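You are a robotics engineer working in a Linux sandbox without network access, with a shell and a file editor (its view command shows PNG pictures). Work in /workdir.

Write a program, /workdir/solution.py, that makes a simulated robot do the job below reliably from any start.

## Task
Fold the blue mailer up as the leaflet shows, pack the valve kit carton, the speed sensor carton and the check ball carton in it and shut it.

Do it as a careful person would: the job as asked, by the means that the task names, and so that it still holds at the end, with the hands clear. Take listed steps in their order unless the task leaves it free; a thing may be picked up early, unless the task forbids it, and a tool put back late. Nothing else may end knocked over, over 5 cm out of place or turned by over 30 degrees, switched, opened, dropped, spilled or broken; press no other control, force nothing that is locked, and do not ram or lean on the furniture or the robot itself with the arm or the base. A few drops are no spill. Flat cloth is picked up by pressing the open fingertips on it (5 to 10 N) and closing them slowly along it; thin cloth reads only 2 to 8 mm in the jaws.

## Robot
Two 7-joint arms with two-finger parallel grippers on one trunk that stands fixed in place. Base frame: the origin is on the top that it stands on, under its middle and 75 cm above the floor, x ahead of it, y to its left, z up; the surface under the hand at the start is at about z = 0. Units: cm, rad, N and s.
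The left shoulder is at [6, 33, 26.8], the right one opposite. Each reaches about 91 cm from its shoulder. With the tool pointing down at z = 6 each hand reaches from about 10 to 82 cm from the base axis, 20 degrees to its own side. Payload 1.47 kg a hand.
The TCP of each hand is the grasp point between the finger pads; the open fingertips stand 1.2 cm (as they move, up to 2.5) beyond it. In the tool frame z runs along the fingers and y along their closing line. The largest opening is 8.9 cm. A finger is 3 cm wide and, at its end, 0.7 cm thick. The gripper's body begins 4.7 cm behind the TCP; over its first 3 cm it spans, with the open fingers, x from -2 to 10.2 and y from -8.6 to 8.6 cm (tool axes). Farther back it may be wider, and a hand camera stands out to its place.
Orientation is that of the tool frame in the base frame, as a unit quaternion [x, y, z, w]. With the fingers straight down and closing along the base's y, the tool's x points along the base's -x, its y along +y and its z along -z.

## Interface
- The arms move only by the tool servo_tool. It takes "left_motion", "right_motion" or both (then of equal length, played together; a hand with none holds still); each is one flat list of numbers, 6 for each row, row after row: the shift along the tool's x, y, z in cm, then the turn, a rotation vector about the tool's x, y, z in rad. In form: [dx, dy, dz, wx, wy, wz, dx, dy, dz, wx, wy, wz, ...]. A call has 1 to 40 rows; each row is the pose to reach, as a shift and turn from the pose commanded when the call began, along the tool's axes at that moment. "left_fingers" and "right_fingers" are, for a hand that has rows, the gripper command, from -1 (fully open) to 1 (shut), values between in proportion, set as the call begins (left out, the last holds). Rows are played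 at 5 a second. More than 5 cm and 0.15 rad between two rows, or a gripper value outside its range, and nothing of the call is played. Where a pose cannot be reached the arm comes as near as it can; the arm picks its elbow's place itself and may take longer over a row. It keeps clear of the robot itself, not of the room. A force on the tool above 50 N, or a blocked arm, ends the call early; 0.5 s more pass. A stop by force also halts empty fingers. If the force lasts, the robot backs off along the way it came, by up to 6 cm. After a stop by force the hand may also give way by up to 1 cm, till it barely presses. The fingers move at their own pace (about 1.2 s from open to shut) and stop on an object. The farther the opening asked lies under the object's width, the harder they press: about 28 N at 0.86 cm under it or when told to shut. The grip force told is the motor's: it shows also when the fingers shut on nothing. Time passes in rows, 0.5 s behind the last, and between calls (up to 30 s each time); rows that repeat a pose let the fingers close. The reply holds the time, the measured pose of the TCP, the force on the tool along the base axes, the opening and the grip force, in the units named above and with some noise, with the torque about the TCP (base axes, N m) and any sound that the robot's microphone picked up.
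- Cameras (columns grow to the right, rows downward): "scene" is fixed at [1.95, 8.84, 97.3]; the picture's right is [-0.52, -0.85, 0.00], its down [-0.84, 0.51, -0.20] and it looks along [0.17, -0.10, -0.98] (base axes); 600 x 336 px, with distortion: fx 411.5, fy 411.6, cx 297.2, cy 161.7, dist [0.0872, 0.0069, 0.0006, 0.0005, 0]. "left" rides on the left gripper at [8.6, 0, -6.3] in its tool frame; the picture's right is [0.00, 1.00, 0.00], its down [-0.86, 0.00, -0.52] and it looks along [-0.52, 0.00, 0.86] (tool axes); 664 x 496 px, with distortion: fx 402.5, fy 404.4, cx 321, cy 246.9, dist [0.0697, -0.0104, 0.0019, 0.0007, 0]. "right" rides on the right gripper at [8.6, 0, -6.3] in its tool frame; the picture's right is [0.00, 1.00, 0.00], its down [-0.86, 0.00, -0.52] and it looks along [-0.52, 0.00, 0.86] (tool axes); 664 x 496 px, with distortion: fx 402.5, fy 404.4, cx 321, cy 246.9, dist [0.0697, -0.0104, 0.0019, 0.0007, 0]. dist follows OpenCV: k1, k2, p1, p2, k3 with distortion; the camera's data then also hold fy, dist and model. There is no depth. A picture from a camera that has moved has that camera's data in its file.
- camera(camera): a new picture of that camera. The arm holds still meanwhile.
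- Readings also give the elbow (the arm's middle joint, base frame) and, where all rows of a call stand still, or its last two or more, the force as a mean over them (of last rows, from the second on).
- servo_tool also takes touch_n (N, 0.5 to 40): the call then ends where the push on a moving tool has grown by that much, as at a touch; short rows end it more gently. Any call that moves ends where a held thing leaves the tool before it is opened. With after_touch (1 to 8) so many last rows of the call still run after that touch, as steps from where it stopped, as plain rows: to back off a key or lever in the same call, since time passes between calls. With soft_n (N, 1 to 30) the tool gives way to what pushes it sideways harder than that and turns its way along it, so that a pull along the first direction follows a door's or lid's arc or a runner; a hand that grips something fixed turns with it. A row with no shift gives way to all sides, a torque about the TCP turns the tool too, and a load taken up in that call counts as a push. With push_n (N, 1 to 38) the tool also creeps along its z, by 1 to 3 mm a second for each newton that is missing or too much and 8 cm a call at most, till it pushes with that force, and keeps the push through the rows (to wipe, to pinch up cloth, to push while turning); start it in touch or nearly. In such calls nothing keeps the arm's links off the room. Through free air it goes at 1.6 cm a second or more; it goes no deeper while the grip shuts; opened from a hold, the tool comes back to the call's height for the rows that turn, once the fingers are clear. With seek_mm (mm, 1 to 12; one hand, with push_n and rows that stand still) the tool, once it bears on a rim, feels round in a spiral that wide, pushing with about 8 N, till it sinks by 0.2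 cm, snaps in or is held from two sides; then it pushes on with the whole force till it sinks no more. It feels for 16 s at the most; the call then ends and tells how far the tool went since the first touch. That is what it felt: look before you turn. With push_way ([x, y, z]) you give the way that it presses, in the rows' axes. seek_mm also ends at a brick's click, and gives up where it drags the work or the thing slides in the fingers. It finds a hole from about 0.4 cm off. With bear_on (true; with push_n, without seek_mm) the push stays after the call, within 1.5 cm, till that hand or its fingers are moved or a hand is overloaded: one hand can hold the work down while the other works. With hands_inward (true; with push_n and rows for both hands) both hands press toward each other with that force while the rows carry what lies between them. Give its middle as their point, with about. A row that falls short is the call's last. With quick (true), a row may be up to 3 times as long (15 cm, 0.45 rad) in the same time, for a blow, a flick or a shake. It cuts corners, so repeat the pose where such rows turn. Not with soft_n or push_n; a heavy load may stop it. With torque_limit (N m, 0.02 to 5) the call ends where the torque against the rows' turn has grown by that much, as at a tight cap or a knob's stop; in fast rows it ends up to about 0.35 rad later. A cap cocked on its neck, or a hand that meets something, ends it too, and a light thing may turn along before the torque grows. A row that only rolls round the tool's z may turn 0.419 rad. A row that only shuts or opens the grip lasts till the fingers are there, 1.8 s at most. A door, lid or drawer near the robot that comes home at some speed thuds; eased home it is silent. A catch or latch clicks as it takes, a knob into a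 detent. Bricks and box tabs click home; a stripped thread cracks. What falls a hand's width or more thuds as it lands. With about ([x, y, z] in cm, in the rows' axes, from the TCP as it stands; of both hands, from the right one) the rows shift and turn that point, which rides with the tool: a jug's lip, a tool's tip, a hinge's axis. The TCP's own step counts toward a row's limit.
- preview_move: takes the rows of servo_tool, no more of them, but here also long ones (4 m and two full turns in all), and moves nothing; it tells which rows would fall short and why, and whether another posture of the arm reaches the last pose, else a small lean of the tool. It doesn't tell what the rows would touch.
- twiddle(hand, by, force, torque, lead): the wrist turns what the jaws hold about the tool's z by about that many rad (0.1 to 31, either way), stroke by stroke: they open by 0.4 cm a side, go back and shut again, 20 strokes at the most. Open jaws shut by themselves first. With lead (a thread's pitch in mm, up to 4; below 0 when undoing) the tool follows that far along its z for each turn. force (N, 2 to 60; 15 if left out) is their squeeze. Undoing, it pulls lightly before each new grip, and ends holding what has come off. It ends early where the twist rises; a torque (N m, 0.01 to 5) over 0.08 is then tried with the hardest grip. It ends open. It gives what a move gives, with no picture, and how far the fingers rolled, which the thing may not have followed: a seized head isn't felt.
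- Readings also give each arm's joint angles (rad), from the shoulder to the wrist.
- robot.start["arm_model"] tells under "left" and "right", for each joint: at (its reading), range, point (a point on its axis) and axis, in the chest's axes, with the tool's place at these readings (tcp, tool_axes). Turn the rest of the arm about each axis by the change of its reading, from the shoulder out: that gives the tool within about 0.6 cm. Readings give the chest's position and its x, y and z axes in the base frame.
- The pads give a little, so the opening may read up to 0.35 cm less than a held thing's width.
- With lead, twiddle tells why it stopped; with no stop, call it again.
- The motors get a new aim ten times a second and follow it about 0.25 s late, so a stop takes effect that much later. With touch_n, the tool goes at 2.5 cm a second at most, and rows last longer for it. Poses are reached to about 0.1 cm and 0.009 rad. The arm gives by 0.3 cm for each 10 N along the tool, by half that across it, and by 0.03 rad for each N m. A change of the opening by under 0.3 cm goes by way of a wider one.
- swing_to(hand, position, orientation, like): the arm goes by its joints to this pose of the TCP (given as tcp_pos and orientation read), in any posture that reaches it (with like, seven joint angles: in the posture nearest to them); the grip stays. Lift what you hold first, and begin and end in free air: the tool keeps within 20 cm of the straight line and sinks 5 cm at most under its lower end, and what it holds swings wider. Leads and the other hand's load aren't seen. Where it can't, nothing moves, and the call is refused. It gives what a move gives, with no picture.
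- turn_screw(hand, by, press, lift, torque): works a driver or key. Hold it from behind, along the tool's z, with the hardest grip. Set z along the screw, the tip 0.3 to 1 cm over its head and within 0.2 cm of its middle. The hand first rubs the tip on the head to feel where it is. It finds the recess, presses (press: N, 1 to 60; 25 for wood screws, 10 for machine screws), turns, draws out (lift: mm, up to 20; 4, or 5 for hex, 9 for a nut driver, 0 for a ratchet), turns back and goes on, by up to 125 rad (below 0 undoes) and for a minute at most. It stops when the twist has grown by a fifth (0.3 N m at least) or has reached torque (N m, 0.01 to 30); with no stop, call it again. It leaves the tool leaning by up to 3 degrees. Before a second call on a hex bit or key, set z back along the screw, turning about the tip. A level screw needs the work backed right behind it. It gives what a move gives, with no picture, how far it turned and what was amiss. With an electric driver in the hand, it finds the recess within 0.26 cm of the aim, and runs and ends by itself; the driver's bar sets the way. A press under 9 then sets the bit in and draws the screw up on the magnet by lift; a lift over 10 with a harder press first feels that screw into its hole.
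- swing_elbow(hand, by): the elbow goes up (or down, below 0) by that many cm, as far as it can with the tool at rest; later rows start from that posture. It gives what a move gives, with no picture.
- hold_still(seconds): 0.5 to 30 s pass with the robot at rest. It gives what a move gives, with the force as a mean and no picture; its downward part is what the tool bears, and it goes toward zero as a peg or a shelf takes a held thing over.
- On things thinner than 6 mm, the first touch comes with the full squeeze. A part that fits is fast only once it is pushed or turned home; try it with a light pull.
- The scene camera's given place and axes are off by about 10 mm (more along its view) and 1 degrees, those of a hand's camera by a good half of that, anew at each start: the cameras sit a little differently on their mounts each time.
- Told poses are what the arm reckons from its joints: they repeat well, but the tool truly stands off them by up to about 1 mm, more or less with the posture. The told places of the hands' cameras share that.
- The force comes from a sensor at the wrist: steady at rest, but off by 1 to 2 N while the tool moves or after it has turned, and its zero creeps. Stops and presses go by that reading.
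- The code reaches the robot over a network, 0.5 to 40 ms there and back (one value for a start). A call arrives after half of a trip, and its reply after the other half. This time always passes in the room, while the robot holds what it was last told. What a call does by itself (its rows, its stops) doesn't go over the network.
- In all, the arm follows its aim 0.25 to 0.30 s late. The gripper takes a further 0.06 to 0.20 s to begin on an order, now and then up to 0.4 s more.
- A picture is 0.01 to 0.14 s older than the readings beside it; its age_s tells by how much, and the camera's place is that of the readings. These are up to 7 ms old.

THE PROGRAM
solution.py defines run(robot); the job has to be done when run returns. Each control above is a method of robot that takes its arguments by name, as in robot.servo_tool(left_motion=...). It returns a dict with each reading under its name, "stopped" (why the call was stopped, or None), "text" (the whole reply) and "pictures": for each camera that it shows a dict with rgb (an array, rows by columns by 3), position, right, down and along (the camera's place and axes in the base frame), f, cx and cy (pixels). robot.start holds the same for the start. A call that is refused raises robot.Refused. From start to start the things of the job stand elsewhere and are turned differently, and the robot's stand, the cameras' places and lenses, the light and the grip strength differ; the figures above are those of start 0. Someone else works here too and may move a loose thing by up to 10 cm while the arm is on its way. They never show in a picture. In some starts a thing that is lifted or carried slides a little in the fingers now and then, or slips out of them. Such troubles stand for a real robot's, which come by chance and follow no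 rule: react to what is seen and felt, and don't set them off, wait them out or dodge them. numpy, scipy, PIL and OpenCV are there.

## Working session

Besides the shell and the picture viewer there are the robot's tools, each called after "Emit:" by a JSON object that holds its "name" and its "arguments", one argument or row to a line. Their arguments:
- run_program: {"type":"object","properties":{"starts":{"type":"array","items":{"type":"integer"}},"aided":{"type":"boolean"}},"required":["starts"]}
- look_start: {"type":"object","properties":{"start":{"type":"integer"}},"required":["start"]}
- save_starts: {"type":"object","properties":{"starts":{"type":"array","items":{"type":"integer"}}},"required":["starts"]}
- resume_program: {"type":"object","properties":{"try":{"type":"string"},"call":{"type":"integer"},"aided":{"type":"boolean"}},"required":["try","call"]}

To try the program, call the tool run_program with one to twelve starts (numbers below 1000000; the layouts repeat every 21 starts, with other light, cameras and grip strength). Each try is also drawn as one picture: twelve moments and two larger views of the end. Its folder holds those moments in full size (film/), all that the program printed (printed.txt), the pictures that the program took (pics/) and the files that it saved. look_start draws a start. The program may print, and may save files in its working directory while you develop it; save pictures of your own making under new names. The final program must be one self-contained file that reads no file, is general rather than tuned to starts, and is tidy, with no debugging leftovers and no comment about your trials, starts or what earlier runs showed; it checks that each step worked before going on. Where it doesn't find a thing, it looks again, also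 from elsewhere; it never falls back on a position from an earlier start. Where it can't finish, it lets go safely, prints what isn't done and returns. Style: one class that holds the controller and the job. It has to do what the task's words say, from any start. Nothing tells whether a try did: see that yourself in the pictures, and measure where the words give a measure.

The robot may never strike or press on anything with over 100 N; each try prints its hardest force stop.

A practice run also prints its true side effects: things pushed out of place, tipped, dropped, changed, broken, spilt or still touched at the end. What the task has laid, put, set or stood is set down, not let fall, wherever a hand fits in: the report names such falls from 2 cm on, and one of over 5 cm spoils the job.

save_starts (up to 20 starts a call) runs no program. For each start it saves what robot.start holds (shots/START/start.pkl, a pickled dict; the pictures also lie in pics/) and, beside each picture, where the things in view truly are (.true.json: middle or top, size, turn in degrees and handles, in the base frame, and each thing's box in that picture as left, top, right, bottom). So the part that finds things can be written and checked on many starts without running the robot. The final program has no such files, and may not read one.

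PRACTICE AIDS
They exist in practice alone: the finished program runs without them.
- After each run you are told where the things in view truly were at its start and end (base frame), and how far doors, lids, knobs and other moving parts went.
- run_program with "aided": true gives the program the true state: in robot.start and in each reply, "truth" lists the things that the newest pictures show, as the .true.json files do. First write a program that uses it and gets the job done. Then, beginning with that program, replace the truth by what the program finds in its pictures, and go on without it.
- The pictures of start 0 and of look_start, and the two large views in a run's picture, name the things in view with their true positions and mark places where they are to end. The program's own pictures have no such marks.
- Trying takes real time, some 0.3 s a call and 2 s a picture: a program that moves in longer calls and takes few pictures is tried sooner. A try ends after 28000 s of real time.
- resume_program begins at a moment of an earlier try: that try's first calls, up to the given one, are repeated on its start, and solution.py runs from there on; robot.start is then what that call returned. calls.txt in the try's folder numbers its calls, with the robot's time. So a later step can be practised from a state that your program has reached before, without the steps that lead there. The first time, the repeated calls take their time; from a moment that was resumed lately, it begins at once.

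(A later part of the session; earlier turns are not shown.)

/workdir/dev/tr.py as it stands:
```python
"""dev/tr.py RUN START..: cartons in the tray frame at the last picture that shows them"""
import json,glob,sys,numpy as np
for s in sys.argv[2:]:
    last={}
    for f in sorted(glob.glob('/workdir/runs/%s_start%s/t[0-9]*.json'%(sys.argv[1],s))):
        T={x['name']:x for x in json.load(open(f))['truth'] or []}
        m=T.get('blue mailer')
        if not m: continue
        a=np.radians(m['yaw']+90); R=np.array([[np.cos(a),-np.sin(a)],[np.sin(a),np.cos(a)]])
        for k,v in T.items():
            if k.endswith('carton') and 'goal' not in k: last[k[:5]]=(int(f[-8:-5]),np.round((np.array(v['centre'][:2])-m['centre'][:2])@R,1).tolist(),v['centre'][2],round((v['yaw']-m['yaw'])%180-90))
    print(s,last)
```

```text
truly, at the start (base frame, cm): blue mailer middle [13.3, 14.3, 0.2], turned -108.0 degrees; valve kit carton middle [33.1, 47.9, 0.9], turned -45.0 degrees; blue mailer inside top [13.7, 14.2, 0.3], turned -108.0 degrees; speed sensor carton middle [26.8, -11.4, 0.9], turned 97.0 degrees; check ball carton middle [10.4, -14.6, 0.8], turned -129.0 degrees; leaflet middle [51.3, 18.5, 13.3], turned -92.0 degrees; blue mailer tuck flap middle [37.1, 6.7, 0.2], turned to 0.0 degrees (shut 90.0, open 0.0); blue mailer lid middle [29.4, 9.2, 0.2], turned to 0.0 degrees (shut 90.0, open 0.0); blue mailer right lid wing middle [26.2, -0.9, 0.2], turned to 0.0 degrees (shut 90.0, open 0.0); blue mailer left lid wing middle [32.7, 19.2, 0.2], turned to 0.0 degrees (shut 90.0, open 0.0); blue mailer left inner wall middle [19.2, 32.8, 0.2], turned to -0.0 degrees (shut 90.0, open 0.0); blue mailer left wall top middle [18.2, 29.6, 0.2], turned to -0.0 degrees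 (shut 90.0, open 0.0); blue mailer left back ear middle [24.8, 22.6, 0.2], turned to -0.0 degrees (shut 90.0, open 0.0); blue mailer back wall middle [21.5, 11.7, 0.2], turned to -0.0 degrees (shut 90.0, open 0.0); blue mailer right back ear middle [17.8, 0.9, 0.2], turned to -0.0 degrees (shut 90.0, open 0.0); blue mailer left outer wall middle [17.1, 26.2, 0.2], turned to 0.0 degrees (shut 90.0, open 0.0)
truly, at the end (base frame, cm): blue mailer left wall top middle [25.6, 8.7, 6.5], turned to 81.4 degrees (shut 90.0, open 0.0); blue mailer left lid wing middle [25.6, 7.6, 3.9], turned to 94.4 degrees (shut 90.0, open 0.0); blue mailer lid middle [25.3, -0.4, 6.2], turned to 91.3 degrees (shut 90.0, open 0.0); blue mailer left inner wall middle [25.5, 8.3, 3.5], turned to 97.9 degrees (shut 90.0, open 0.0); blue mailer left outer wall middle [25.6, 9.0, 3.3], turned to 89.6 degrees (shut 90.0, open 0.0); blue mailer right wall top middle [25.0, -9.4, 6.5], turned to 80.8 degrees (shut 90.0, open 0.0); blue mailer front wall middle [19.8, -0.2, 3.3], turned to 89.1 degrees (shut 90.0, open 0.0); blue mailer tuck flap middle [20.1, -0.2, 3.2], turned to 88.3 degrees (shut 90.0, open 0.0); blue mailer right outer wall middle [24.9, -9.7, 3.3], turned to 89.6 degrees (shut 90.0, open 0.0); blue mailer right lid wing middle [25.1, -8.3, 3.9], turned to 96.5 degrees (shut 90.0, open 0.0); blue mailer right inner wall middle [25.0, -9.0, 3.5], turned to 98.5 degrees (shut 90.0, open 0.0); blue mailer right front ear middle [21.9, -9.3, 3.2], turned to 89.5 degrees (shut 90.0, open 0.0); blue mailer back wall middle [30.6, -0.5, 3.3], turned to 91.2 degrees (shut 90.0, open 0.0); leaflet middle [51.3, 18.5, 13.3], turned -92.0 degrees
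truly, parts that move: blue mailer tuck flap turns from 90 (shut) to 0 (open) degrees: 0 at the start, 0 to 113 on the way, 88.3 at the end; blue mailer lid turns from 90 (shut) to 0 (open) degrees: 0 at the start, -0.8 to 91.3 on the way, 91.3 at the end; blue mailer right lid wing turns from 90 (shut) to 0 (open) degrees: 0 at the start, 0 to 172 on the way, 96.5 at the end; blue mailer left lid wing turns from 90 (shut) to 0 (open) degrees: 0 at the start, -0.1 to 172 on the way, 94.4 at the end; blue mailer left inner wall turns from 90 (shut) to 0 (open) degrees: -0 at the start, -0 to 110 on the way, 97.9 at the end; blue mailer left wall top turns from 90 (shut) to 0 (open) degrees: -0 at the start, -0 to 98.6 on the way, 81.4 at the end; blue mailer left back ear turns from 90 (shut) to 0 (open) degrees: -0 at the start, -30.9 to 148 on the way, 89.5 at the end; blue mailer back wall turns from 90 (shut) to 0 (open) degrees: -0 at the start, -0.1 to 148.6 on the way, 91.2 at the end

start 82: the program ran to its end; ended at 751 s after 376 calls; force stops 1, the hardest at 50 N; side effects: none; picture: runs/083_start82/film.png
truly, at the start (base frame, cm): blue mailer middle [6.1, 17.2, 0.2], turned -89.0 degrees; valve kit carton middle [27.5, 46.5, 0.9], turned -143.0 degrees; blue mailer inside top [6.5, 17.2, 0.3], turned -89.0 degrees; speed sensor carton middle [34.2, -10.1, 0.9], turned -81.0 degrees; check ball carton middle [16.0, -4.0, 0.8], turned 106.0 degrees; leaflet middle [51.0, 22.2, 13.3], turned -85.0 degrees; blue mailer tuck flap middle [31.0, 17.8, 0.2], turned to 0.0 degrees (shut 90.0, open 0.0); blue mailer right lid wing middle [23.3, 7.1, 0.2], turned to 0.0 degrees (shut 90.0, open 0.0); blue mailer left lid wing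 middle [22.8, 28.1, 0.2], turned to 0.0 degrees (shut 90.0, open 0.0); blue mailer lid middle [23.0, 17.6, 0.2], turned to 0.0 degrees (shut 90.0, open 0.0); blue mailer right back ear middle [14.7, 6.0, 0.2], turned to -0.0 degrees (shut 90.0, open 0.0); blue mailer left back ear middle [14.2, 28.8, 0.2], turned to -0.0 degrees (shut 90.0, open 0.0)
truly, at the end (base frame, cm): blue mailer left wall top middle [25.9, 8.0, 6.5], turned to 82.7 degrees (shut 90.0, open 0.0); blue mailer left lid wing middle [26.0, 7.0, 3.9], turned to 94.0 degrees (shut 90.0, open 0.0); blue mailer lid middle [25.3, -1.0, 6.2], turned to 91.3 degrees (shut 90.0, open 0.0); blue mailer left inner wall middle [25.9, 7.6, 3.4], turned to 96.6 degrees (shut 90.0, open 0.0); blue mailer left outer wall middle [25.9, 8.3, 3.3], turned to 89.6 degrees (shut 90.0, open 0.0); blue mailer right wall top middle [24.5, -10.0, 6.5], turned to 81.2 degrees (shut 90.0, open 0.0); blue mailer front wall middle [19.8, -0.6, 3.3], turned to 89.1 degrees (shut 90.0, open 0.0); blue mailer tuck flap middle [20.1, -0.6, 3.2], turned to 88.3 degrees (shut 90.0, open 0.0); blue mailer right outer wall middle [24.5, -10.3, 3.3], turned to 89.6 degrees (shut 90.0, open 0.0); blue mailer right lid wing middle [24.7, -8.9, 3.9], turned to 96.8 degrees (shut 90.0, open 0.0); blue mailer right inner wall middle [24.6, -9.6, 3.5], turned to 98.1 degrees (shut 90.0, open 0.0); blue mailer right front ear middle [21.5, -9.8, 3.2], turned to 89.5 degrees (shut 90.0, open 0.0); blue mailer back wall middle [30.5, -1.4, 3.3], turned to 91.2 degrees (shut 90.0, open 0.0); leaflet middle [51.0, 22.2, 13.3], turned -85.0 degrees
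truly, parts that move: blue mailer tuck flap turns from 90 (shut) to 0 (open) degrees: 0 at the start, 0 to 112.4 on the way, 88.3 at the end; blue mailer right lid wing turns from 90 (shut) to 0 (open) degrees: 0 at the start, 0 to 172 on the way, 96.8 at the end; blue mailer left lid wing turns from 90 (shut) to 0 (open) degrees: 0 at the start, 0 to 172 on the way, 94 at the end; blue mailer lid turns from 90 (shut) to 0 (open) degrees: 0 at the start, -1.2 to 91.3 on the way, 91.3 at the end; blue mailer right back ear turns from 90 (shut) to 0 (open) degrees: -0 at the start, -27.8 to 147.9 on the way, 89.5 at the end; blue mailer left back ear turns from 90 (shut) to 0 (open) degrees: -0 at the start, -27.8 to 147.1 on the way, 89.5 at the end; blue mailer left outer wall turns from 90 (shut) to 0 (open) degrees: 0 at the start, 0 to 90.4 on the way, 89.6 at the end; blue mailer back wall turns from 90 (shut) to 0 (open) degrees: -0 at the start, -0 to 147.4 on the way, 91.2 at the end

start 83: the program ran to its end; ended at 755 s after 366 calls; force stops 1, the hardest at 50 N; side effects: none; picture: runs/083_start83/film.png
truly, at the start (base frame, cm): blue mailer middle [8.0, 16.7, 0.2], turned -98.0 degrees; valve kit carton middle [24.2, 47.5, 0.9], turned -54.0 degrees; blue mailer inside top [8.4, 16.7, 0.3], turned -98.0 degrees; speed sensor carton middle [34.9, -1.3, 0.9], turned 91.0 degrees; check ball carton middle [31.2, -11.4, 0.8], turned 122.0 degrees; leaflet middle [50.6, 16.9, 13.3], turned -83.0 degrees; blue mailer tuck flap middle [32.7, 13.4, 0.2], turned to 0.0 degrees (shut 90.0, open 0.0); blue mailer right lid wing middle [23.4, 4.0, 0.2], turned to 0.0 degrees (shut 90.0, open 0.0); blue mailer lid middle [24.8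, 14.4, 0.2], turned to 0.0 degrees (shut 90.0, open 0.0); blue mailer left lid wing middle [26.2, 24.9, 0.2], turned to 0.0 degrees (shut 90.0, open 0.0); blue mailer back wall middle [16.5, 15.6, 0.2], turned to -0.0 degrees (shut 90.0, open 0.0); blue mailer right back ear middle [14.8, 4.3, 0.2], turned to -0.0 degrees (shut 90.0, open 0.0); blue mailer left back ear middle [17.9, 26.9, 0.2], turned to -0.0 degrees (shut 90.0, open 0.0)
truly, at the end (base frame, cm): blue mailer left wall top middle [26.3, 8.2, 6.5], turned to 81.8 degrees (shut 90.0, open 0.0); blue mailer left lid wing middle [26.3, 7.2, 3.9], turned to 93.8 degrees (shut 90.0, open 0.0); blue mailer lid middle [25.7, -0.8, 6.2], turned to 91.3 degrees (shut 90.0, open 0.0); blue mailer left inner wall middle [26.2, 7.8, 3.5], turned to 97.4 degrees (shut 90.0, open 0.0); blue mailer left front ear middle [23.2, 8.4, 3.2], turned to 89.5 degrees (shut 90.0, open 0.0); blue mailer left outer wall middle [26.3, 8.6, 3.3], turned to 89.6 degrees (shut 90.0, open 0.0); blue mailer right wall top middle [25.1, -9.8, 6.5], turned to 82.1 degrees (shut 90.0, open 0.0); blue mailer front wall middle [20.3, -0.4, 3.3], turned to 89.1 degrees (shut 90.0, open 0.0); blue mailer tuck flap middle [20.6, -0.5, 3.2], turned to 88.3 degrees (shut 90.0, open 0.0); blue mailer right outer wall middle [25.1, -10.1, 3.3], turned to 89.6 degrees (shut 90.0, open 0.0); blue mailer right lid wing middle [25.3, -8.7, 3.9], turned to 97.4 degrees (shut 90.0, open 0.0); blue mailer right inner wall middle [25.2, -9.4, 3.5], turned to 97.2 degrees (shut 90.0, open 0.0); blue mailer right front ear middle [22.1, -9.6, 3.2], turned to 89.5 degrees (shut 90.0, open 0.0); blue mailer back wall middle [31.0, -1.1, 3.3], turned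 to 91.2 degrees (shut 90.0, open 0.0); leaflet middle [50.6, 16.9, 13.3], turned -83.0 degrees
truly, parts that move: blue mailer tuck flap turns from 90 (shut) to 0 (open) degrees: 0 at the start, -0.1 to 113.7 on the way, 88.3 at the end; blue mailer right lid wing turns from 90 (shut) to 0 (open) degrees: 0 at the start, 0 to 172 on the way, 97.4 at the end; blue mailer lid turns from 90 (shut) to 0 (open) degrees: 0 at the start, -0.4 to 91.3 on the way, 91.3 at the end; blue mailer left lid wing turns from 90 (shut) to 0 (open) degrees: 0 at the start, 0 to 172 on the way, 93.8 at the end; blue mailer back wall turns from 90 (shut) to 0 (open) degrees: -0 at the start, -0.1 to 148.4 on the way, 91.2 at the end; blue mailer right back ear turns from 90 (shut) to 0 (open) degrees: -0 at the start, -31.2 to 148.5 on the way, 89.5 at the end; blue mailer left back ear turns from 90 (shut) to 0 (open) degrees: -0 at the start, -31.2 to 147.7 on the way, 89.5 at the end; blue mailer left outer wall turns from 90 (shut) to 0 (open) degrees: 0 at the start, 0 to 90.4 on the way, 89.6 at the end

start 84: the program ran to its end; ended at 792 s after 396 calls; force stops 0; side effects: none; picture: runs/083_start84/film.png
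truly, at the start (base frame, cm): blue mailer middle [13.0, -0.9, 0.2], turned -92.0 degrees; valve kit carton middle [23.6, 23.8, 0.9], turned -110.0 degrees; blue mailer inside top [13.4, -0.9, 0.3], turned -92.0 degrees; speed sensor carton middle [32.5, -20.9, 0.9], turned 63.0 degrees; check ball carton middle [23.1, -22.9, 0.8], turned 168.0 degrees; leaflet middle [51.6, 3.6, 13.3], turned -95.0 degrees; blue mailer tuck flap middle [38.0, -1.7, 0.2], turned to 0.0 degrees (shut 90.0, open 0.0); blue mailer left lid wing middle [30.3, 9.1, 0.2], turned to 0.0 degrees (shut 90.0, open 0.0); blue mailer lid middle [29.9, -1.4, 0.2], turned to 0.0 degrees (shut 90.0, open 0.0); blue mailer right lid wing middle [29.6, -11.9, 0.2], turned to 0.0 degrees (shut 90.0, open 0.0); blue mailer left back ear middle [21.8, 10.2, 0.2], turned to -0.0 degrees (shut 90.0, open 0.0); blue mailer back wall middle [21.6, -1.2, 0.2], turned to -0.0 degrees (shut 90.0, open 0.0); blue mailer right back ear middle [21.0, -12.5, 0.2], turned to -0.0 degrees (shut 90.0, open 0.0); blue mailer right wall top middle [12.5, -16.9, 0.2], turned to -0.0 degrees (shut 90.0, open 0.0); blue mailer left outer wall middle [13.4, 11.6, 0.2], turned to 0.0 degrees (shut 90.0, open 0.0); blue mailer right inner wall middle [12.4, -20.3, 0.2], turned to -0.0 degrees (shut 90.0, open 0.0)
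truly, at the end (base frame, cm): blue mailer middle [25.3, -0.3, 0.2], turned -91.0 degrees; blue mailer left wall top middle [25.4, 8.8, 6.5], turned to 81.5 degrees (shut 90.0, open 0.0); blue mailer left lid wing middle [25.5, 7.8, 3.9], turned to 94.5 degrees (shut 90.0, open 0.0); blue mailer lid middle [25.3, -0.3, 6.2], turned to 91.3 degrees (shut 90.0, open 0.0); blue mailer left inner wall middle [25.4, 8.4, 3.5], turned to 97.7 degrees (shut 90.0, open 0.0); blue mailer left outer wall middle [25.4, 9.1, 3.3], turned to 89.6 degrees (shut 90.0, open 0.0); blue mailer right wall top middle [25.1, -9.3, 6.5], turned to 80.6 degrees (shut 90.0, open 0.0); blue mailer front wall middle [19.8, -0.1, 3.3], turned to 89.1 degrees (shut 90.0, open 0.0); blue mailer tuck flap middle [20.1, -0.2, 3.2], turned to 88.3 degrees (shut 90.0, open 0.0); blue mailer right outer wall middle [25.1, -9.6, 3.3], turned to 89.6 degrees (shut 90.0, open 0.0); blue mailer right lid wing middle [25.2, -8.2, 3.9], turned to 96.3 degrees (shut 90.0, open 0.0); blue mailer right inner wall middle [25.1, -8.9, 3.5], turned to 98.6 degrees (shut 90.0, open 0.0); blue mailer right front ear middle [22.0, -9.2, 3.2], turned to 89.5 degrees (shut 90.0, open 0.0); blue mailer back wall middle [30.6, -0.4, 3.3], turned to 91.2 degrees (shut 90.0, open 0.0); leaflet middle [51.6, 3.6, 13.3], turned -95.0 degrees
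truly, parts that move: blue mailer tuck flap turns from 90 (shut) to 0 (open) degrees: 0 at the start, 0 to 113.9 on the way, 88.3 at the end; blue mailer left lid wing turns from 90 (shut) to 0 (open) degrees: 0 at the start, 0 to 172 on the way, 94.5 at the end; blue mailer lid turns from 90 (shut) to 0 (open) degrees: 0 at the start, -1 to 91.3 on the way, 91.3 at the end; blue mailer right lid wing turns from 90 (shut) to 0 (open) degrees: 0 at the start, 0 to 172 on the way, 96.3 at the end; blue mailer left back ear turns from 90 (shut) to 0 (open) degrees: -0 at the start, -30.2 to 147.5 on the way, 89.5 at the end; blue mailer back wall turns from 90 (shut) to 0 (open) degrees: -0 at the start, -0.1 to 148.4 on the way, 91.2 at the end; blue mailer right back ear turns from 90 (shut) to 0 (open) degrees: -0 at the start, -30.2 to 146 on the way, 89.5 at the end; blue mailer right wall top turns from 90 (shut) to 0 (open) degrees: -0 at the start, -0.5 to 97.4 on the way, 80.6 at the end

start 85: the program ran to its end; ended at 892 s after 439 calls; force stops 0; side effects: none; picture: runs/083_start85/film.png
truly, at the start (base frame, cm): blue mailer middle [12.8, 11.1, 0.2], turned -93.0 degrees; valve kit carton middle [35.3, 51.9, 0.9], turned -10.0 degrees; blue mailer inside top [13.2, 11.1, 0.3], turned -93.0 degrees; speed sensor carton middle [9.3, -19.6, 0.9], turned -83.0 degrees; check ball carton middle [17.1, -22.8, 0.8], turned -149.0 degrees; leaflet middle [51.4, 17.5, 13.3], turned -92.0 degrees; blue mailer tuck flap middle [37.7, 9.6, 0.2], turned to 0.0 degrees (shut 90.0, open 0.0); blue mailer right lid wing middle [29.1, -0.4, 0.2], turned to 0.0 degrees (shut 90.0, open 0.0); blue mailer lid middle [29.7, 10.1, 0.2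], turned to 0.0 degrees (shut 90.0, open 0.0); blue mailer left lid wing middle [30.3, 20.6, 0.2], turned to 0.0 degrees (shut 90.0, open 0.0); blue mailer right back ear middle [20.5, -0.8, 0.2], turned to -0.0 degrees (shut 90.0, open 0.0); blue mailer back wall middle [21.3, 10.6, 0.2], turned to -0.0 degrees (shut 90.0, open 0.0); blue mailer left back ear middle [21.8, 21.9, 0.2], turned to -0.0 degrees (shut 90.0, open 0.0); blue mailer left inner wall middle [13.9, 30.5, 0.2], turned to -0.0 degrees (shut 90.0, open 0.0); blue mailer left wall top middle [13.7, 27.0, 0.2], turned to -0.0 degrees (shut 90.0, open 0.0); blue mailer left outer wall middle [13.5, 23.6, 0.2], turned to 0.0 degrees (shut 90.0, open 0.0)
truly, at the end (base frame, cm): blue mailer middle [25.2, -0.3, 0.2], turned -93.0 degrees; blue mailer left wall top middle [25.7, 8.7, 6.5], turned to 81.2 degrees (shut 90.0, open 0.0); blue mailer left lid wing middle [25.7, 7.7, 3.9], turned to 95.7 degrees (shut 90.0, open 0.0); blue mailer lid middle [25.3, -0.3, 6.2], turned to 91.3 degrees (shut 90.0, open 0.0); blue mailer left inner wall middle [25.6, 8.4, 3.5], turned to 98.0 degrees (shut 90.0, open 0.0); blue mailer left outer wall middle [25.7, 9.1, 3.3], turned to 89.6 degrees (shut 90.0, open 0.0); blue mailer right wall top middle [24.8, -9.3, 6.5], turned to 80.8 degrees (shut 90.0, open 0.0); blue mailer front wall middle [19.8, 0.0, 3.3], turned to 89.1 degrees (shut 90.0, open 0.0); blue mailer tuck flap middle [20.1, 0.0, 3.2], turned to 88.3 degrees (shut 90.0, open 0.0); blue mailer right outer wall middle [24.8, -9.6, 3.3], turned to 89.6 degrees (shut 90.0, open 0.0); blue mailer right lid wing middle [25.0, -8.3, 3.9], turned to 94.8 degrees (shut 90.0, open 0.0); blue mailer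 right inner wall middle [24.8, -8.9, 3.5], turned to 98.5 degrees (shut 90.0, open 0.0); blue mailer right front ear middle [21.7, -9.1, 3.2], turned to 89.5 degrees (shut 90.0, open 0.0); blue mailer back wall middle [30.6, -0.5, 3.3], turned to 91.2 degrees (shut 90.0, open 0.0); leaflet middle [51.4, 17.5, 13.3], turned -92.0 degrees
truly, parts that move: blue mailer tuck flap turns from 90 (shut) to 0 (open) degrees: 0 at the start, -0.1 to 115.1 on the way, 88.3 at the end; blue mailer right lid wing turns from 90 (shut) to 0 (open) degrees: 0 at the start, -0.1 to 172 on the way, 94.8 at the end; blue mailer lid turns from 90 (shut) to 0 (open) degrees: 0 at the start, -1.1 to 91.3 on the way, 91.3 at the end; blue mailer left lid wing turns from 90 (shut) to 0 (open) degrees: 0 at the start, 0 to 172 on the way, 95.7 at the end; blue mailer right back ear turns from 90 (shut) to 0 (open) degrees: -0 at the start, -31.6 to 146.8 on the way, 89.5 at the end; blue mailer back wall turns from 90 (shut) to 0 (open) degrees: -0 at the start, -0.1 to 148.7 on the way, 91.2 at the end; blue mailer left back ear turns from 90 (shut) to 0 (open) degrees: -0 at the start, -31.6 to 147.6 on the way, 89.5 at the end; blue mailer left inner wall turns from 90 (shut) to 0 (open) degrees: -0 at the start, -0 to 108.7 on the way, 98 at the end

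start 86: the program ran to its end; ended at 752 s after 376 calls; force stops 0; side effects: none; picture: runs/083_start86/film.png
truly, at the start (base frame, cm): blue mailer middle [11.5, 16.3, 0.2], turned -101.0 degrees; valve kit carton middle [28.3, 40.2, 0.9], turned 177.0 degrees; blue mailer inside top [11.9, 16.3, 0.3], turned -101.0 degrees; speed sensor carton middle [31.8, -6.4, 0.9], turned -177.0 degrees; check ball carton middle [7.5, -21.1, 0.8], turned 20.0 degrees; leaflet middle [50.9, 8.9, 13.3], turned -86.0 degrees; blue mailer left inner wall middle [15.3, 35.4, 0.2], turned to -0.0 degrees (shut 90.0, open 0.0); blue mailer tuck flap middle [36.0, 11.5, 0.2], turned to 0.0 degrees (shut 90.0, open 0.0); blue mailer left wall top middle [14.6, 32.0, 0.2], turned to -0.0 degrees (shut 90.0, open 0.0); blue mailer left back ear middle [22.0, 25.9, 0.2], turned to -0.0 degrees (shut 90.0, open 0.0); blue mailer left lid wing middle [30.2, 23.4, 0.2], turned to 0.0 degrees (shut 90.0, open 0.0); blue mailer left outer wall middle [14.0, 28.6, 0.2], turned to 0.0 degrees (shut 90.0, open 0.0); blue mailer lid middle [28.2, 13.1, 0.2], turned to 0.0 degrees (shut 90.0, open 0.0); blue mailer right lid wing middle [26.1, 2.7, 0.2], turned to 0.0 degrees (shut 90.0, open 0.0); blue mailer back wall middle [19.9, 14.7, 0.2], turned to -0.0 degrees (shut 90.0, open 0.0); blue mailer right back ear middle [17.6, 3.6, 0.2], turned to -0.0 degrees (shut 90.0, open 0.0)
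truly, at the end (base frame, cm): blue mailer middle [24.9, -0.9, 0.2], turned -93.0 degrees; blue mailer left wall top middle [25.4, 8.1, 6.5], turned to 81.5 degrees (shut 90.0, open 0.0); blue mailer left lid wing middle [25.5, 7.1, 3.9], turned to 94.6 degrees (shut 90.0, open 0.0); blue mailer lid middle [25.1, -0.9, 6.2], turned to 92.4 degrees (shut 90.0, open 0.0); blue mailer left inner wall middle [25.3, 7.8, 3.5], turned to 97.8 degrees (shut 90.0, open 0.0); blue mailer left outer wall middle [25.4, 8.5, 3.3], turned to 89.6 degrees (shut 90.0, open 0.0); blue mailer right wall top middle [24.5, -9.9, 6.5], turned to 81.8 degrees (shut 90.0, open 0.0); blue mailer front wall middle [19.5, -0.6, 3.3], turned to 89.9 degrees (shut 90.0, open 0.0); blue mailer tuck flap middle [19.9, -0.6, 3.2], turned to 87.1 degrees (shut 90.0, open 0.0); blue mailer right outer wall middle [24.5, -10.2, 3.3], turned to 89.6 degrees (shut 90.0, open 0.0); blue mailer right lid wing middle [24.8, -8.8, 3.9], turned to 97.6 degrees (shut 90.0, open 0.0); blue mailer right inner wall middle [24.6, -9.5, 3.5], turned to 97.5 degrees (shut 90.0, open 0.0); blue mailer back wall middle [30.3, -1.1, 3.3], turned to 90.1 degrees (shut 90.0, open 0.0); leaflet middle [50.9, 8.9, 13.3], turned -86.0 degrees
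truly, parts that move: blue mailer left inner wall turns from 90 (shut) to 0 (open) degrees: -0 at the start, -0 to 108.3 on the way, 97.8 at the end; blue mailer tuck flap turns from 90 (shut) to 0 (open) degrees: 0 at the start, -0.1 to 113.1 on the way, 87.1 at the end; blue mailer left wall top turns from 90 (shut) to 0 (open) degrees: -0 at the start, -0 to 97.2 on the way, 81.5 at the end; blue mailer left back ear turns from 90 (shut) to 0 (open) degrees: -0 at the start, -29.6 to 147 on the way, 89.5 at the end; blue mailer left lid wing turns from 90 (shut) to 0 (open) degrees: 0 at the start, 0 to 172 on the way, 94.6 at the end; blue mailer left outer wall turns from 90 (shut) to 0 (open) degrees: 0 at the start, 0 to 90.4 on the way, 89.6 at the end; blue mailer lid turns from 90 (shut) to 0 (open) degrees: 0 at the start, -0.6 to 92.4 on the way, 92.4 at the end; blue mailer right lid wing turns from 90 (shut) to 0 (open) degrees: 0 at the start, 0 to 172 on the way, 97.6 at the end
```

```bash
cd /workdir && dev/s 083; python3 dev/tr.py 083 75 76 77 78 79 80 81 82 83 84 85 86
```

```text
## runs/083_start75  14 shut the lid call 379 t 786.0 18:17:58 | end 843.5 18:19:35
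## runs/083_start76  14 shut the lid call 342 t 723.3 18:17:01 | end 783.1 18:18:26
## runs/083_start77  14 shut the lid call 373 t 771.9 18:17:57 | end 804.2 18:18:42
## runs/083_start78  14 shut the lid call 355 t 746.1 18:17:00 | end 778.9 18:17:48
## runs/083_start79  14 shut the lid call 333 t 697.0 18:16:12 | end 730.4 18:17:01
## runs/083_start80  14 shut the lid call 354 t 737.3 18:17:22 | end 771.0 18:18:09
## runs/083_start81  14 shut the lid call 361 t 755.2 18:17:24 | end 787.4 18:18:08
## runs/083_start82  14 shut the lid call 352 t 720.1 18:17:07 | end 751.0 18:17:52
  115 trace:304<fold_front_wall:1082 l [-1.89 -5.18  3.43] F [-0.  1.  5.] g 0.0   stopped in row 16 (right hand): the force on the tool passed its limit at 50 N (the rea
## runs/083_start83  14 shut the lid call 342 t 723.3 18:17:08 | end 755.2 18:17:54
  106 trace:304<fold_front_wall:1082 l [-2.02 -5.1   3.67] F [-1.  0.  5.] g 0.0   stopped in row 14 (right hand): the force on the tool passed its limit at 50 N (the rea
## runs/083_start84  14 shut the lid call 370 t 759.0 18:17:49 | end 791.9 18:18:35
## runs/083_start85  14 shut the lid call 413 t 858.1 18:19:52 | end 892.4 18:20:41
## runs/083_start86  14 shut the lid call 352 t 720.3 18:17:18 | end 751.7 18:18:04
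75 {'valve': (419, [0.3, 5.1], 1.2, 0), 'speed': (419, [0.3, -4.9], 1.2, -1), 'check': (419, [0.4, 0.1], 1.1, 0)}
76 {'valve': (382, [0.3, 5.2], 1.2, 0), 'speed': (382, [0.5, -4.7], 1.2, 0), 'check': (382, [0.5, 0.2], 1.1, 0)}
77 {'valve': (395, [0.4, 5.1], 1.2, 0), 'speed': (395, [0.3, -4.8], 1.2, 0), 'check': (395, [0.6, 0.1], 1.1, 1)}
78 {'valve': (377, [0.2, 5.3], 1.2, 3), 'speed': (377, [0.5, -4.8], 1.2, 0), 'check': (377, [0.4, 0.3], 1.1, 1)}
79 {'valve': (355, [0.2, 5.1], 1.2, 0), 'check': (355, [0.2, 0.2], 1.1, 0), 'speed': (355, [0.2, -4.9], 1.2, 0)}
80 {'valve': (376, [0.2, 5.1], 1.2, 0), 'speed': (376, [0.5, -4.8], 1.2, 0), 'check': (376, [0.3, 0.2], 1.1, 0)}
81 {'valve': (381, [0.5, 5.1], 1.2, 0), 'speed': (381, [0.3, -4.7], 1.2, 0), 'check': (381, [0.4, 0.1], 1.1, 0)}
82 {'valve': (372, [0.3, 5.0], 1.2, 0), 'speed': (372, [0.9, -4.8], 1.2, -1), 'check': (372, [1.0, 0.2], 1.1, -1)}
83 {'valve': (362, [0.5, 5.2], 1.2, 0), 'speed': (362, [0.9, -4.7], 1.2, 0), 'check': (362, [0.9, 0.3], 1.1, -1)}
84 {'valve': (392, [0.3, 5.1], 1.2, 0), 'speed': (392, [0.4, -4.8], 1.2, 0), 'check': (392, [0.2, 0.1], 1.1, 0)}
85 {'valve': (435, [0.3, 5.1], 1.2, 0), 'speed': (435, [0.8, -4.8], 1.2, 0), 'check': (435, [0.5, 0.2], 1.1, 1)}
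86 {'valve': (372, [0.3, 5.0], 1.2, 1), 'speed': (372, [0.5, -4.9], 1.2, 0), 'check': (372, [0.3, 0.2], 1.1, 1)}
```

```bash
cd /workdir && cat src/a_head.py src/b_move.py
```

```text
"""Fold the blue mailer, pack the three cartons in it and shut it.

Lengths are in cm and angles in degrees. The mailer's frame lies on the table under the
middle of its base, with u towards the lid, v to the left and z up.
"""
import itertools
import re

import cv2
import numpy as np
from scipy.optimize import least_squares
from scipy.spatial import cKDTree
from scipy.spatial.transform import Rotation

SIDE = {'left': 1, 'right': -1}
OTHER = {'left': 'right', 'right': 'left'}
SHOULDER = {'left': (6., 33.), 'right': (6., -33.)}
WIDE = 8.89                                     # largest opening of the fingers
HALF_CARD = .15
LEAFLET = 38.5                                  # the leaflet stands beyond this x and leans back
WORK_WIDTH = 29.5                               # the mailer is worked on within this y to either side
CARRY_HEIGHT = 2.5                              # a carried carton just clears the others
WING_ROOM = 6.9                                 # the lid's wings come down beyond this v
LID_GAP = 5.7                                   # opening of the fingers that hold lid and flap between them
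CARTONS = {'valve kit': (7.2, 3.6, 1.7), 'speed sensor': (6.6, 3.8, 1.8), 'check ball': (4.8, 3.4, 1.6)}


def vec(*values):
    return np.array(values, float)


def turn(x, y, z):
    """Rotation matrix of a rotation vector in degrees."""
    return cv2.Rodrigues(np.radians(vec(x, y, z)))[0]


def polar(angle):
    return np.cos(np.radians(angle)), np.sin(np.radians(angle))


def bearing(x, y):
    return np.degrees(np.arctan2(y, x))


def wrap(angle):
    return (angle + 180) % 360 - 180


def tool(camera, lean=0., towards=0.):
    """Fingers down with the camera on the given bearing; the gripper's body leans towards another."""
    c, s = polar(towards)
    return turn(-s * lean, c * lean, 0) @ turn(0, 0, camera) @ np.diag([1., -1., -1.])


def fingertip(gap):
    """The point between the fingertips in the tool frame: they swing forward as they shut."""
    return vec(0, 0, np.sqrt(5.5 ** 2 - (3.5465 - (WIDE - gap) / 2) ** 2) - 3.004)


def blank_panels():
    """Panels of the flat blank, parents first: parent, point on the crease, way outwards, outline."""
    def whole(half):
        return half + [(u, -v) for u, v in reversed(half)]

    ear = [(5.68, 9), (5.68, 14), (9.9, 14), (11.35, 11.55), (11.5, 9)]
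    wing = [(11.85, 8.2), (12.15, 9.3), (12.9, 10.75), (14, 11.9), (15, 12.7), (16.35, 13.6), (19.55, 13.6), (21.5, 8.2)]
    panels = {
        'base': (None, (0, 0), (0, 0), whole([(-5.4, 9.3), (5.4, 9.3)])),
        'front': ('base', (-5.4, 0), (-1, 0), whole([(-5.4, 9.15), (-11.8, 9.15), (-11.8, 1.2), (-11.1, .6)])),
        'back': ('base', (5.4, 0), (1, 0), whole([(5.4, 9.15), (11.7, 9.15)])),
        'lid': ('back', (11.7, 0), (1, 0), whole([(11.7, 8.2), (22.16, 8.2)])),
        'flap': ('lid', (22.16, 0), (1, 0), whole([(22.16, 7.8), (25.8, 7.8), (26.8, 7.5), (27.5, 6.8), (27.83, 5.7)]))}
    for side, s in SIDE.items():
        for name, parent, outline in (
                ('front ear', 'front', [(-u, v) for u, v in ear]),
                ('back ear', 'back', ear),
                ('wing', 'lid', wing),
                ('outer', 'base', [(-5.6, 9.3), (-5.6, 15.64), (5.6, 15.64), (5.6, 9.3)]),
                ('strip', side + ' outer', [(-5.2, 15.64), (-5.17, 16.32), (5.17, 16.32), (5.2, 15.64)]),
                ('inner', side + ' strip', [(-5.17, 16.32), (-4.88, 22.38), (4.88, 22.38), (5.17, 16.32)])):
            panels[f'{side} {name}'] = (parent, (0, s * outline[0][1]), (0, s), [(u, s * v) for u, v in outline])
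    return panels


def blank_map(panels):
    """The flat blank at 1 mm a pixel, indexed by u and v: each pixel holds its panel's number, or -1."""
    labels = np.full((600, 600), -1, np.int32)
    for k, (_, _, _, outline) in enumerate(panels.values()):
        cv2.fillPoly(labels, [np.round(np.array(outline)[:, ::-1] * 10 + 300).astype(np.int32)], k)
    return labels


def blank_rim(panels):
    """Points along the cut edges and creases: panel, place, way outwards and whether it is a crease."""
    def on_crease(name, point):
        parent, crease, out, outline = panels[name]
        along = np.array(outline) @ (out[1], -out[0])
        return (parent is not None and abs((point - crease) @ out) < .2
                and along.min() < point @ (out[1], -out[0]) < along.max())

    rim = []
    for k, (name, (_, _, _, outline)) in enumerate(panels.items()):
        corners = np.array(outline, float)
        sense = np.sign(cv2.contourArea(corners.astype(np.float32), oriented=True))
        children = [child for child in panels if panels[child][0] == name]
        for a, b in zip(corners, np.roll(corners, -1, 0)):
            length = np.linalg.norm(b - a)
            out = sense * vec(b[1] - a[1], a[0] - b[0], 0) / length
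            count = max(1, round(length / .55))
            for point in a + np.outer(np.arange(count) + .5, b - a) / count:
                if not any(on_crease(child, point) for child in children):
                    rim.append((k, vec(*point, 0), out, on_crease(name, point)))
    return [np.array(column) for column in zip(*rim)]


PANELS = blank_panels()
PANEL_MAP = blank_map(PANELS)
RIM_PANEL, RIM_POINT, RIM_OUT, RIM_CREASE = blank_rim(PANELS)
CREASES = list(PANELS)[1:]
SIDEWAYS = {hand: tool(90 * s) for hand, s in SIDE.items()}     # fingers close along u, camera outwards
FORWARD = tool(180, 6, 180)                                     # fingers close along v, camera off the lid
PACKING = tool(180, 8, 180)
SURVEY = ((35, 24, 32, 0), (26, 17, 28, 90), (30, 36, 28, -70), (24, 14, 16, 20), (28, 16, 18, -150))
MOUNT = {hand: [f'{hand} camera {k}' for k in range(6)] for hand in SIDE}


class Trouble(Exception):
    """A step did not work."""


class MailerJob:
    """The two arms' controller, their cameras and the steps of the job."""

    def __init__(self, robot):
        self.robot = robot
        self.last = robot.start
        self.aim = {hand: self.pose(hand) for hand in SIDE}
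        self.strained = set()                   # hands whose commanded pose is only known roughly, after a push
        self.heard = ''
        # The mailer's place, the angle of each crease, and how each hand camera sits off its told place.
        self.state = dict.fromkeys(['x', 'y', 'yaw', *CREASES, *MOUNT['left'], *MOUNT['right']], 0.)
        self.locked = set()                     # the panels of finished side walls
        self.seen = {}
        self.cartons = {}
        self.packed = []
        self.failed_grasps = []
        self.flap_grip = 0.

    # ---------------------------------------------------------------- moving

    def pose(self, hand):
        return vec(*self.last[hand + '_tcp_pos']), Rotation.from_quat(self.last[hand + '_orientation']).as_matrix()

    def gap(self, hand):
        return self.last[hand + '_finger_gap']

    def load(self, hand):
        return np.linalg.norm(self.last[hand + '_ft_force'])

    def tip_height(self, hand):
        point, axes = self.pose(hand)
        return (point + axes @ fingertip(self.gap(hand)))[2]

    def frame(self):
        return vec(self.state['x'], self.state['y'], 0), turn(0, 0, self.state['yaw'])

    def at(self, point, axes, gap=0., finger=0):
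        """The pose for a point and tool axes in the mailer's frame. The point is that between the
        fingertips, or with finger = 1 or -1 the tip of the pad on that side of the tool's y."""
        origin, frame = self.frame()
        return origin + frame @ (vec(*point) - axes @ (fingertip(gap) + (0, finger * gap / 2, 0))), frame @ axes

    def local(self, point):
        origin, frame = self.frame()
        return (point - origin) @ frame

    def moved(self, hand, shift):
        """The commanded pose, shifted along the mailer's axes."""
        return self.aim[hand][0] + self.frame()[1] @ vec(*shift), self.aim[hand][1]

    def path(self, hand, poses, step):
        """Rows from the commanded pose through the given ones."""
        rows = [self.aim[hand]]
        for end, end_axes in poses:
            start, axes = rows[-1]
            twist = Rotation.from_matrix(axes.T @ end_axes).as_rotvec(degrees=True)
            count = max(1, int(np.ceil(max(np.linalg.norm(end - start) / step, np.linalg.norm(twist) / 7))))
            rows += [(start + (end - start) * k / count, axes @ turn(*twist * k / count)) for k in range(1, count + 1)]
        return rows[1:]

    def motion(self, hand, rows):
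        start, axes = self.aim[hand]
        return [float(value) for point, row_axes in rows
                for value in (*axes.T @ (point - start), *Rotation.from_matrix(axes.T @ row_axes).as_rotvec())]

    def note_aim(self, hand, row, stop, pushed):
        """Keep track of the commanded pose, from which the rows count. A stop or a push shifts it off the
        last row by an amount that only shows once the hand is free of load."""
        point, axes = self.pose(hand)
        free = self.load(hand) < 5.5
        missed = np.linalg.norm(point - row[0]) > .25 and any(row[0] != self.aim[hand][0])
        known = not (stop or pushed or free and (hand in self.strained or missed))
        self.aim[hand] = row[0] if known else point, axes if 'now the measured' in stop else row[1]
        if stop or pushed:
            self.strained.add(hand)
        elif free:
            self.strained.discard(hand)

    def play(self, paths, gaps=None, holding=False, **options):
        """Play rows for one hand or both. Returns whether a touch, or the loss of what is held, ended them."""
        count = max(map(len, paths.values()))
        paths = {hand: rows + rows[-1:] * (count - len(rows)) for hand, rows in paths.items()}
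        fingers = {hand + '_fingers': float(1 - 2 * gap / WIDE) for hand, gap in (gaps or {}).items()}
        motions = {hand + '_motion': self.motion(hand, rows[:40]) for hand, rows in paths.items()}
        self.last = self.robot.servo_tool(**motions, **fingers, **options)
        self.heard += ' '.join(re.findall(r'heard: .*', self.last['text']))
        stop = self.last['stopped']
        row = re.search(r'row (\d+)', stop or '')
        done = int(row.group(1)) if row else min(count, 40)
        for hand, rows in paths.items():
            self.note_aim(hand, rows[min(done, count) - 1], stop or '', 'push_n' in options)
        if stop and 'left the tool' in stop:
            if holding:
                return True
            done -= 1
        elif stop and 'touch_n' in options:
            return True
        elif stop:
            raise Trouble(stop)
        if done == count:
            return False
        rest = {hand: self.path(hand, rows[done:], 4.5) for hand, rows in paths.items()}
        return self.play(rest, holding=holding, **options)

    def go(self, hand, *poses, step=2., gap=None, **options):
        return self.play({hand: self.path(hand, poses, step)}, None if gap is None else {hand: gap}, **options)

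    def by(self, hand, *shift, **options):
        return self.go(hand, self.moved(hand, shift), **options)

    def grip(self, hand, gap, rows=4):
        """Set the fingers and tell the opening that they come to."""
        self.play({hand: [self.aim[hand]] * rows}, {hand: gap})
        return self.gap(hand)

    def push(self, hand, force, way, rows, **options):
        way = self.aim[hand][1].T @ self.frame()[1] @ vec(*way)
        self.play({hand: [self.aim[hand]] * rows}, push_n=force, push_way=[float(w) for w in way], **options)

    def lift(self, hand, height, **options):
        return self.by(hand, 0, 0, height, **options)

    def arc(self, hand, start, end):
        """Poses that lead round the hand's own shoulder, so that its camera never turns past that side."""
        def unfold(pose):
            point, axes = pose
            offset = point[:2] - SHOULDER[hand]
            heading = bearing(*offset)
            x, y, z = turn(0, 0, -heading) @ -axes[:, 2]
            lean, towards = bearing(z, np.hypot(x, y)), bearing(x, y)
            camera = bearing(*(tool(0, lean, towards).T @ turn(0, 0, -heading) @ axes)[0, :2])
            return vec(np.linalg.norm(offset), heading, point[2], camera, *lean * vec(*polar(towards)))

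        def fold(reach, heading, z, camera, x, y):
            point = vec(*(SHOULDER[hand] + reach * vec(*polar(heading))), z)
            return point, turn(0, 0, heading) @ tool(camera, np.hypot(x, y), bearing(x, y))

        a, b = unfold(start), unfold(end)
        count = int(1 + max(np.linalg.norm(end[0] - start[0]) / 2.8, (abs(b[1] - a[1]) + abs(b[3] - a[3])) / 6.5))
        return [fold(*(a + (b - a) * k / count)) for k in range(1, count + 1)]

    def travel(self, hand, pose, **options):
        return self.go(hand, *self.arc(hand, self.aim[hand], pose), step=3.5, **options)

    def travel_both(self, poses, gap=None):
        paths = {hand: self.path(hand, self.arc(hand, self.aim[hand], pose), 3.5) for hand, pose in poses.items()}
        self.play(paths, None if gap is None else dict.fromkeys(poses, gap))

    def settle_posture(self, hand):
        """Bring the arm, from wherever it starts, into the elbow-up posture in which it works."""
        point, axes = self.aim[hand]
        if point[0] > 32:
            height = max(point[2], 30)
            self.go(hand, (vec(*point[:2], height), axes), (vec(32, SIDE[hand] * max(16, SIDE[hand] * point[1]), height), axes),
                    step=3, gap=0)
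        self.last = self.robot.swing_to(
            hand=hand, position=[32., 24. * SIDE[hand], 32.], like=[.3, -.75, 0., 2.5, 0., 1.4, .3],
            orientation=[float(q) for q in Rotation.from_matrix(tool(0)).as_quat()])
        self.aim[hand] = self.pose(hand)

    def unwind(self, hand):
        """Swing a free arm back if its shoulder has flipped over, which leaves the third joint near its stop."""
        if abs(self.last[hand + '_joint angles'][2]) > 2.1:
            point, axes = self.aim[hand]
            above = vec(*point[:2], max(point[2], 30)), axes
            self.go(hand, above, step=3)
            self.travel(hand, (vec(31, 30 * SIDE[hand], 32), tool(0)))
            self.settle_posture(hand)
            self.travel(hand, above)
            self.go(hand, (point, axes), step=3)

    def trace(self, hand, points, axes, opening=0., **options):
        """Take the fingertips through points in the mailer's frame."""
        return self.go(hand, *(self.at(point, axes, opening) for point in points), **options)

    def hold_down(self, hand, point, axes, gap, force, height=0.):
        """Press the card on the table with the fingertips, till the hand is next moved."""
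        self.trace(hand, [(*point, height + 6), (*point, height + 1.5)], axes, gap, gap=gap)
        if not self.lift(hand, -1.8, step=.15, touch_n=3):
            raise Trouble('there is nothing to hold down')
        self.push(hand, force, (0, 0, -1), 8, bear_on=True)

    def pinch(self, hand, low=.12, high=.6):
        """Shut the fingers and tell whether they have card of the expected thickness."""
        return low < self.grip(hand, 0, 6) < high

    def slide(self, hand, x, y):
        """Slide the mailer that the hand grips to a place, square to the robot."""
        point, axes = self.aim[hand]
        self.go(hand, (vec(x, y, 0) + self.local(point), self.frame()[1].T @ axes), step=1.2)
        self.state.update(x=x, y=y, yaw=0.)

    def pivot(self, hand, point, axis, angles):
        """Turn the hand about a line in the mailer's frame, through angles counted from its pose."""
        origin, frame = self.frame()
        centre, (start, axes) = origin + frame @ vec(*point), self.aim[hand]
        turns = [turn(*frame @ vec(*axis) * angle) for angle in angles]
        self.go(hand, *((centre + each @ (start - centre), each @ axes) for each in turns), step=3)
```

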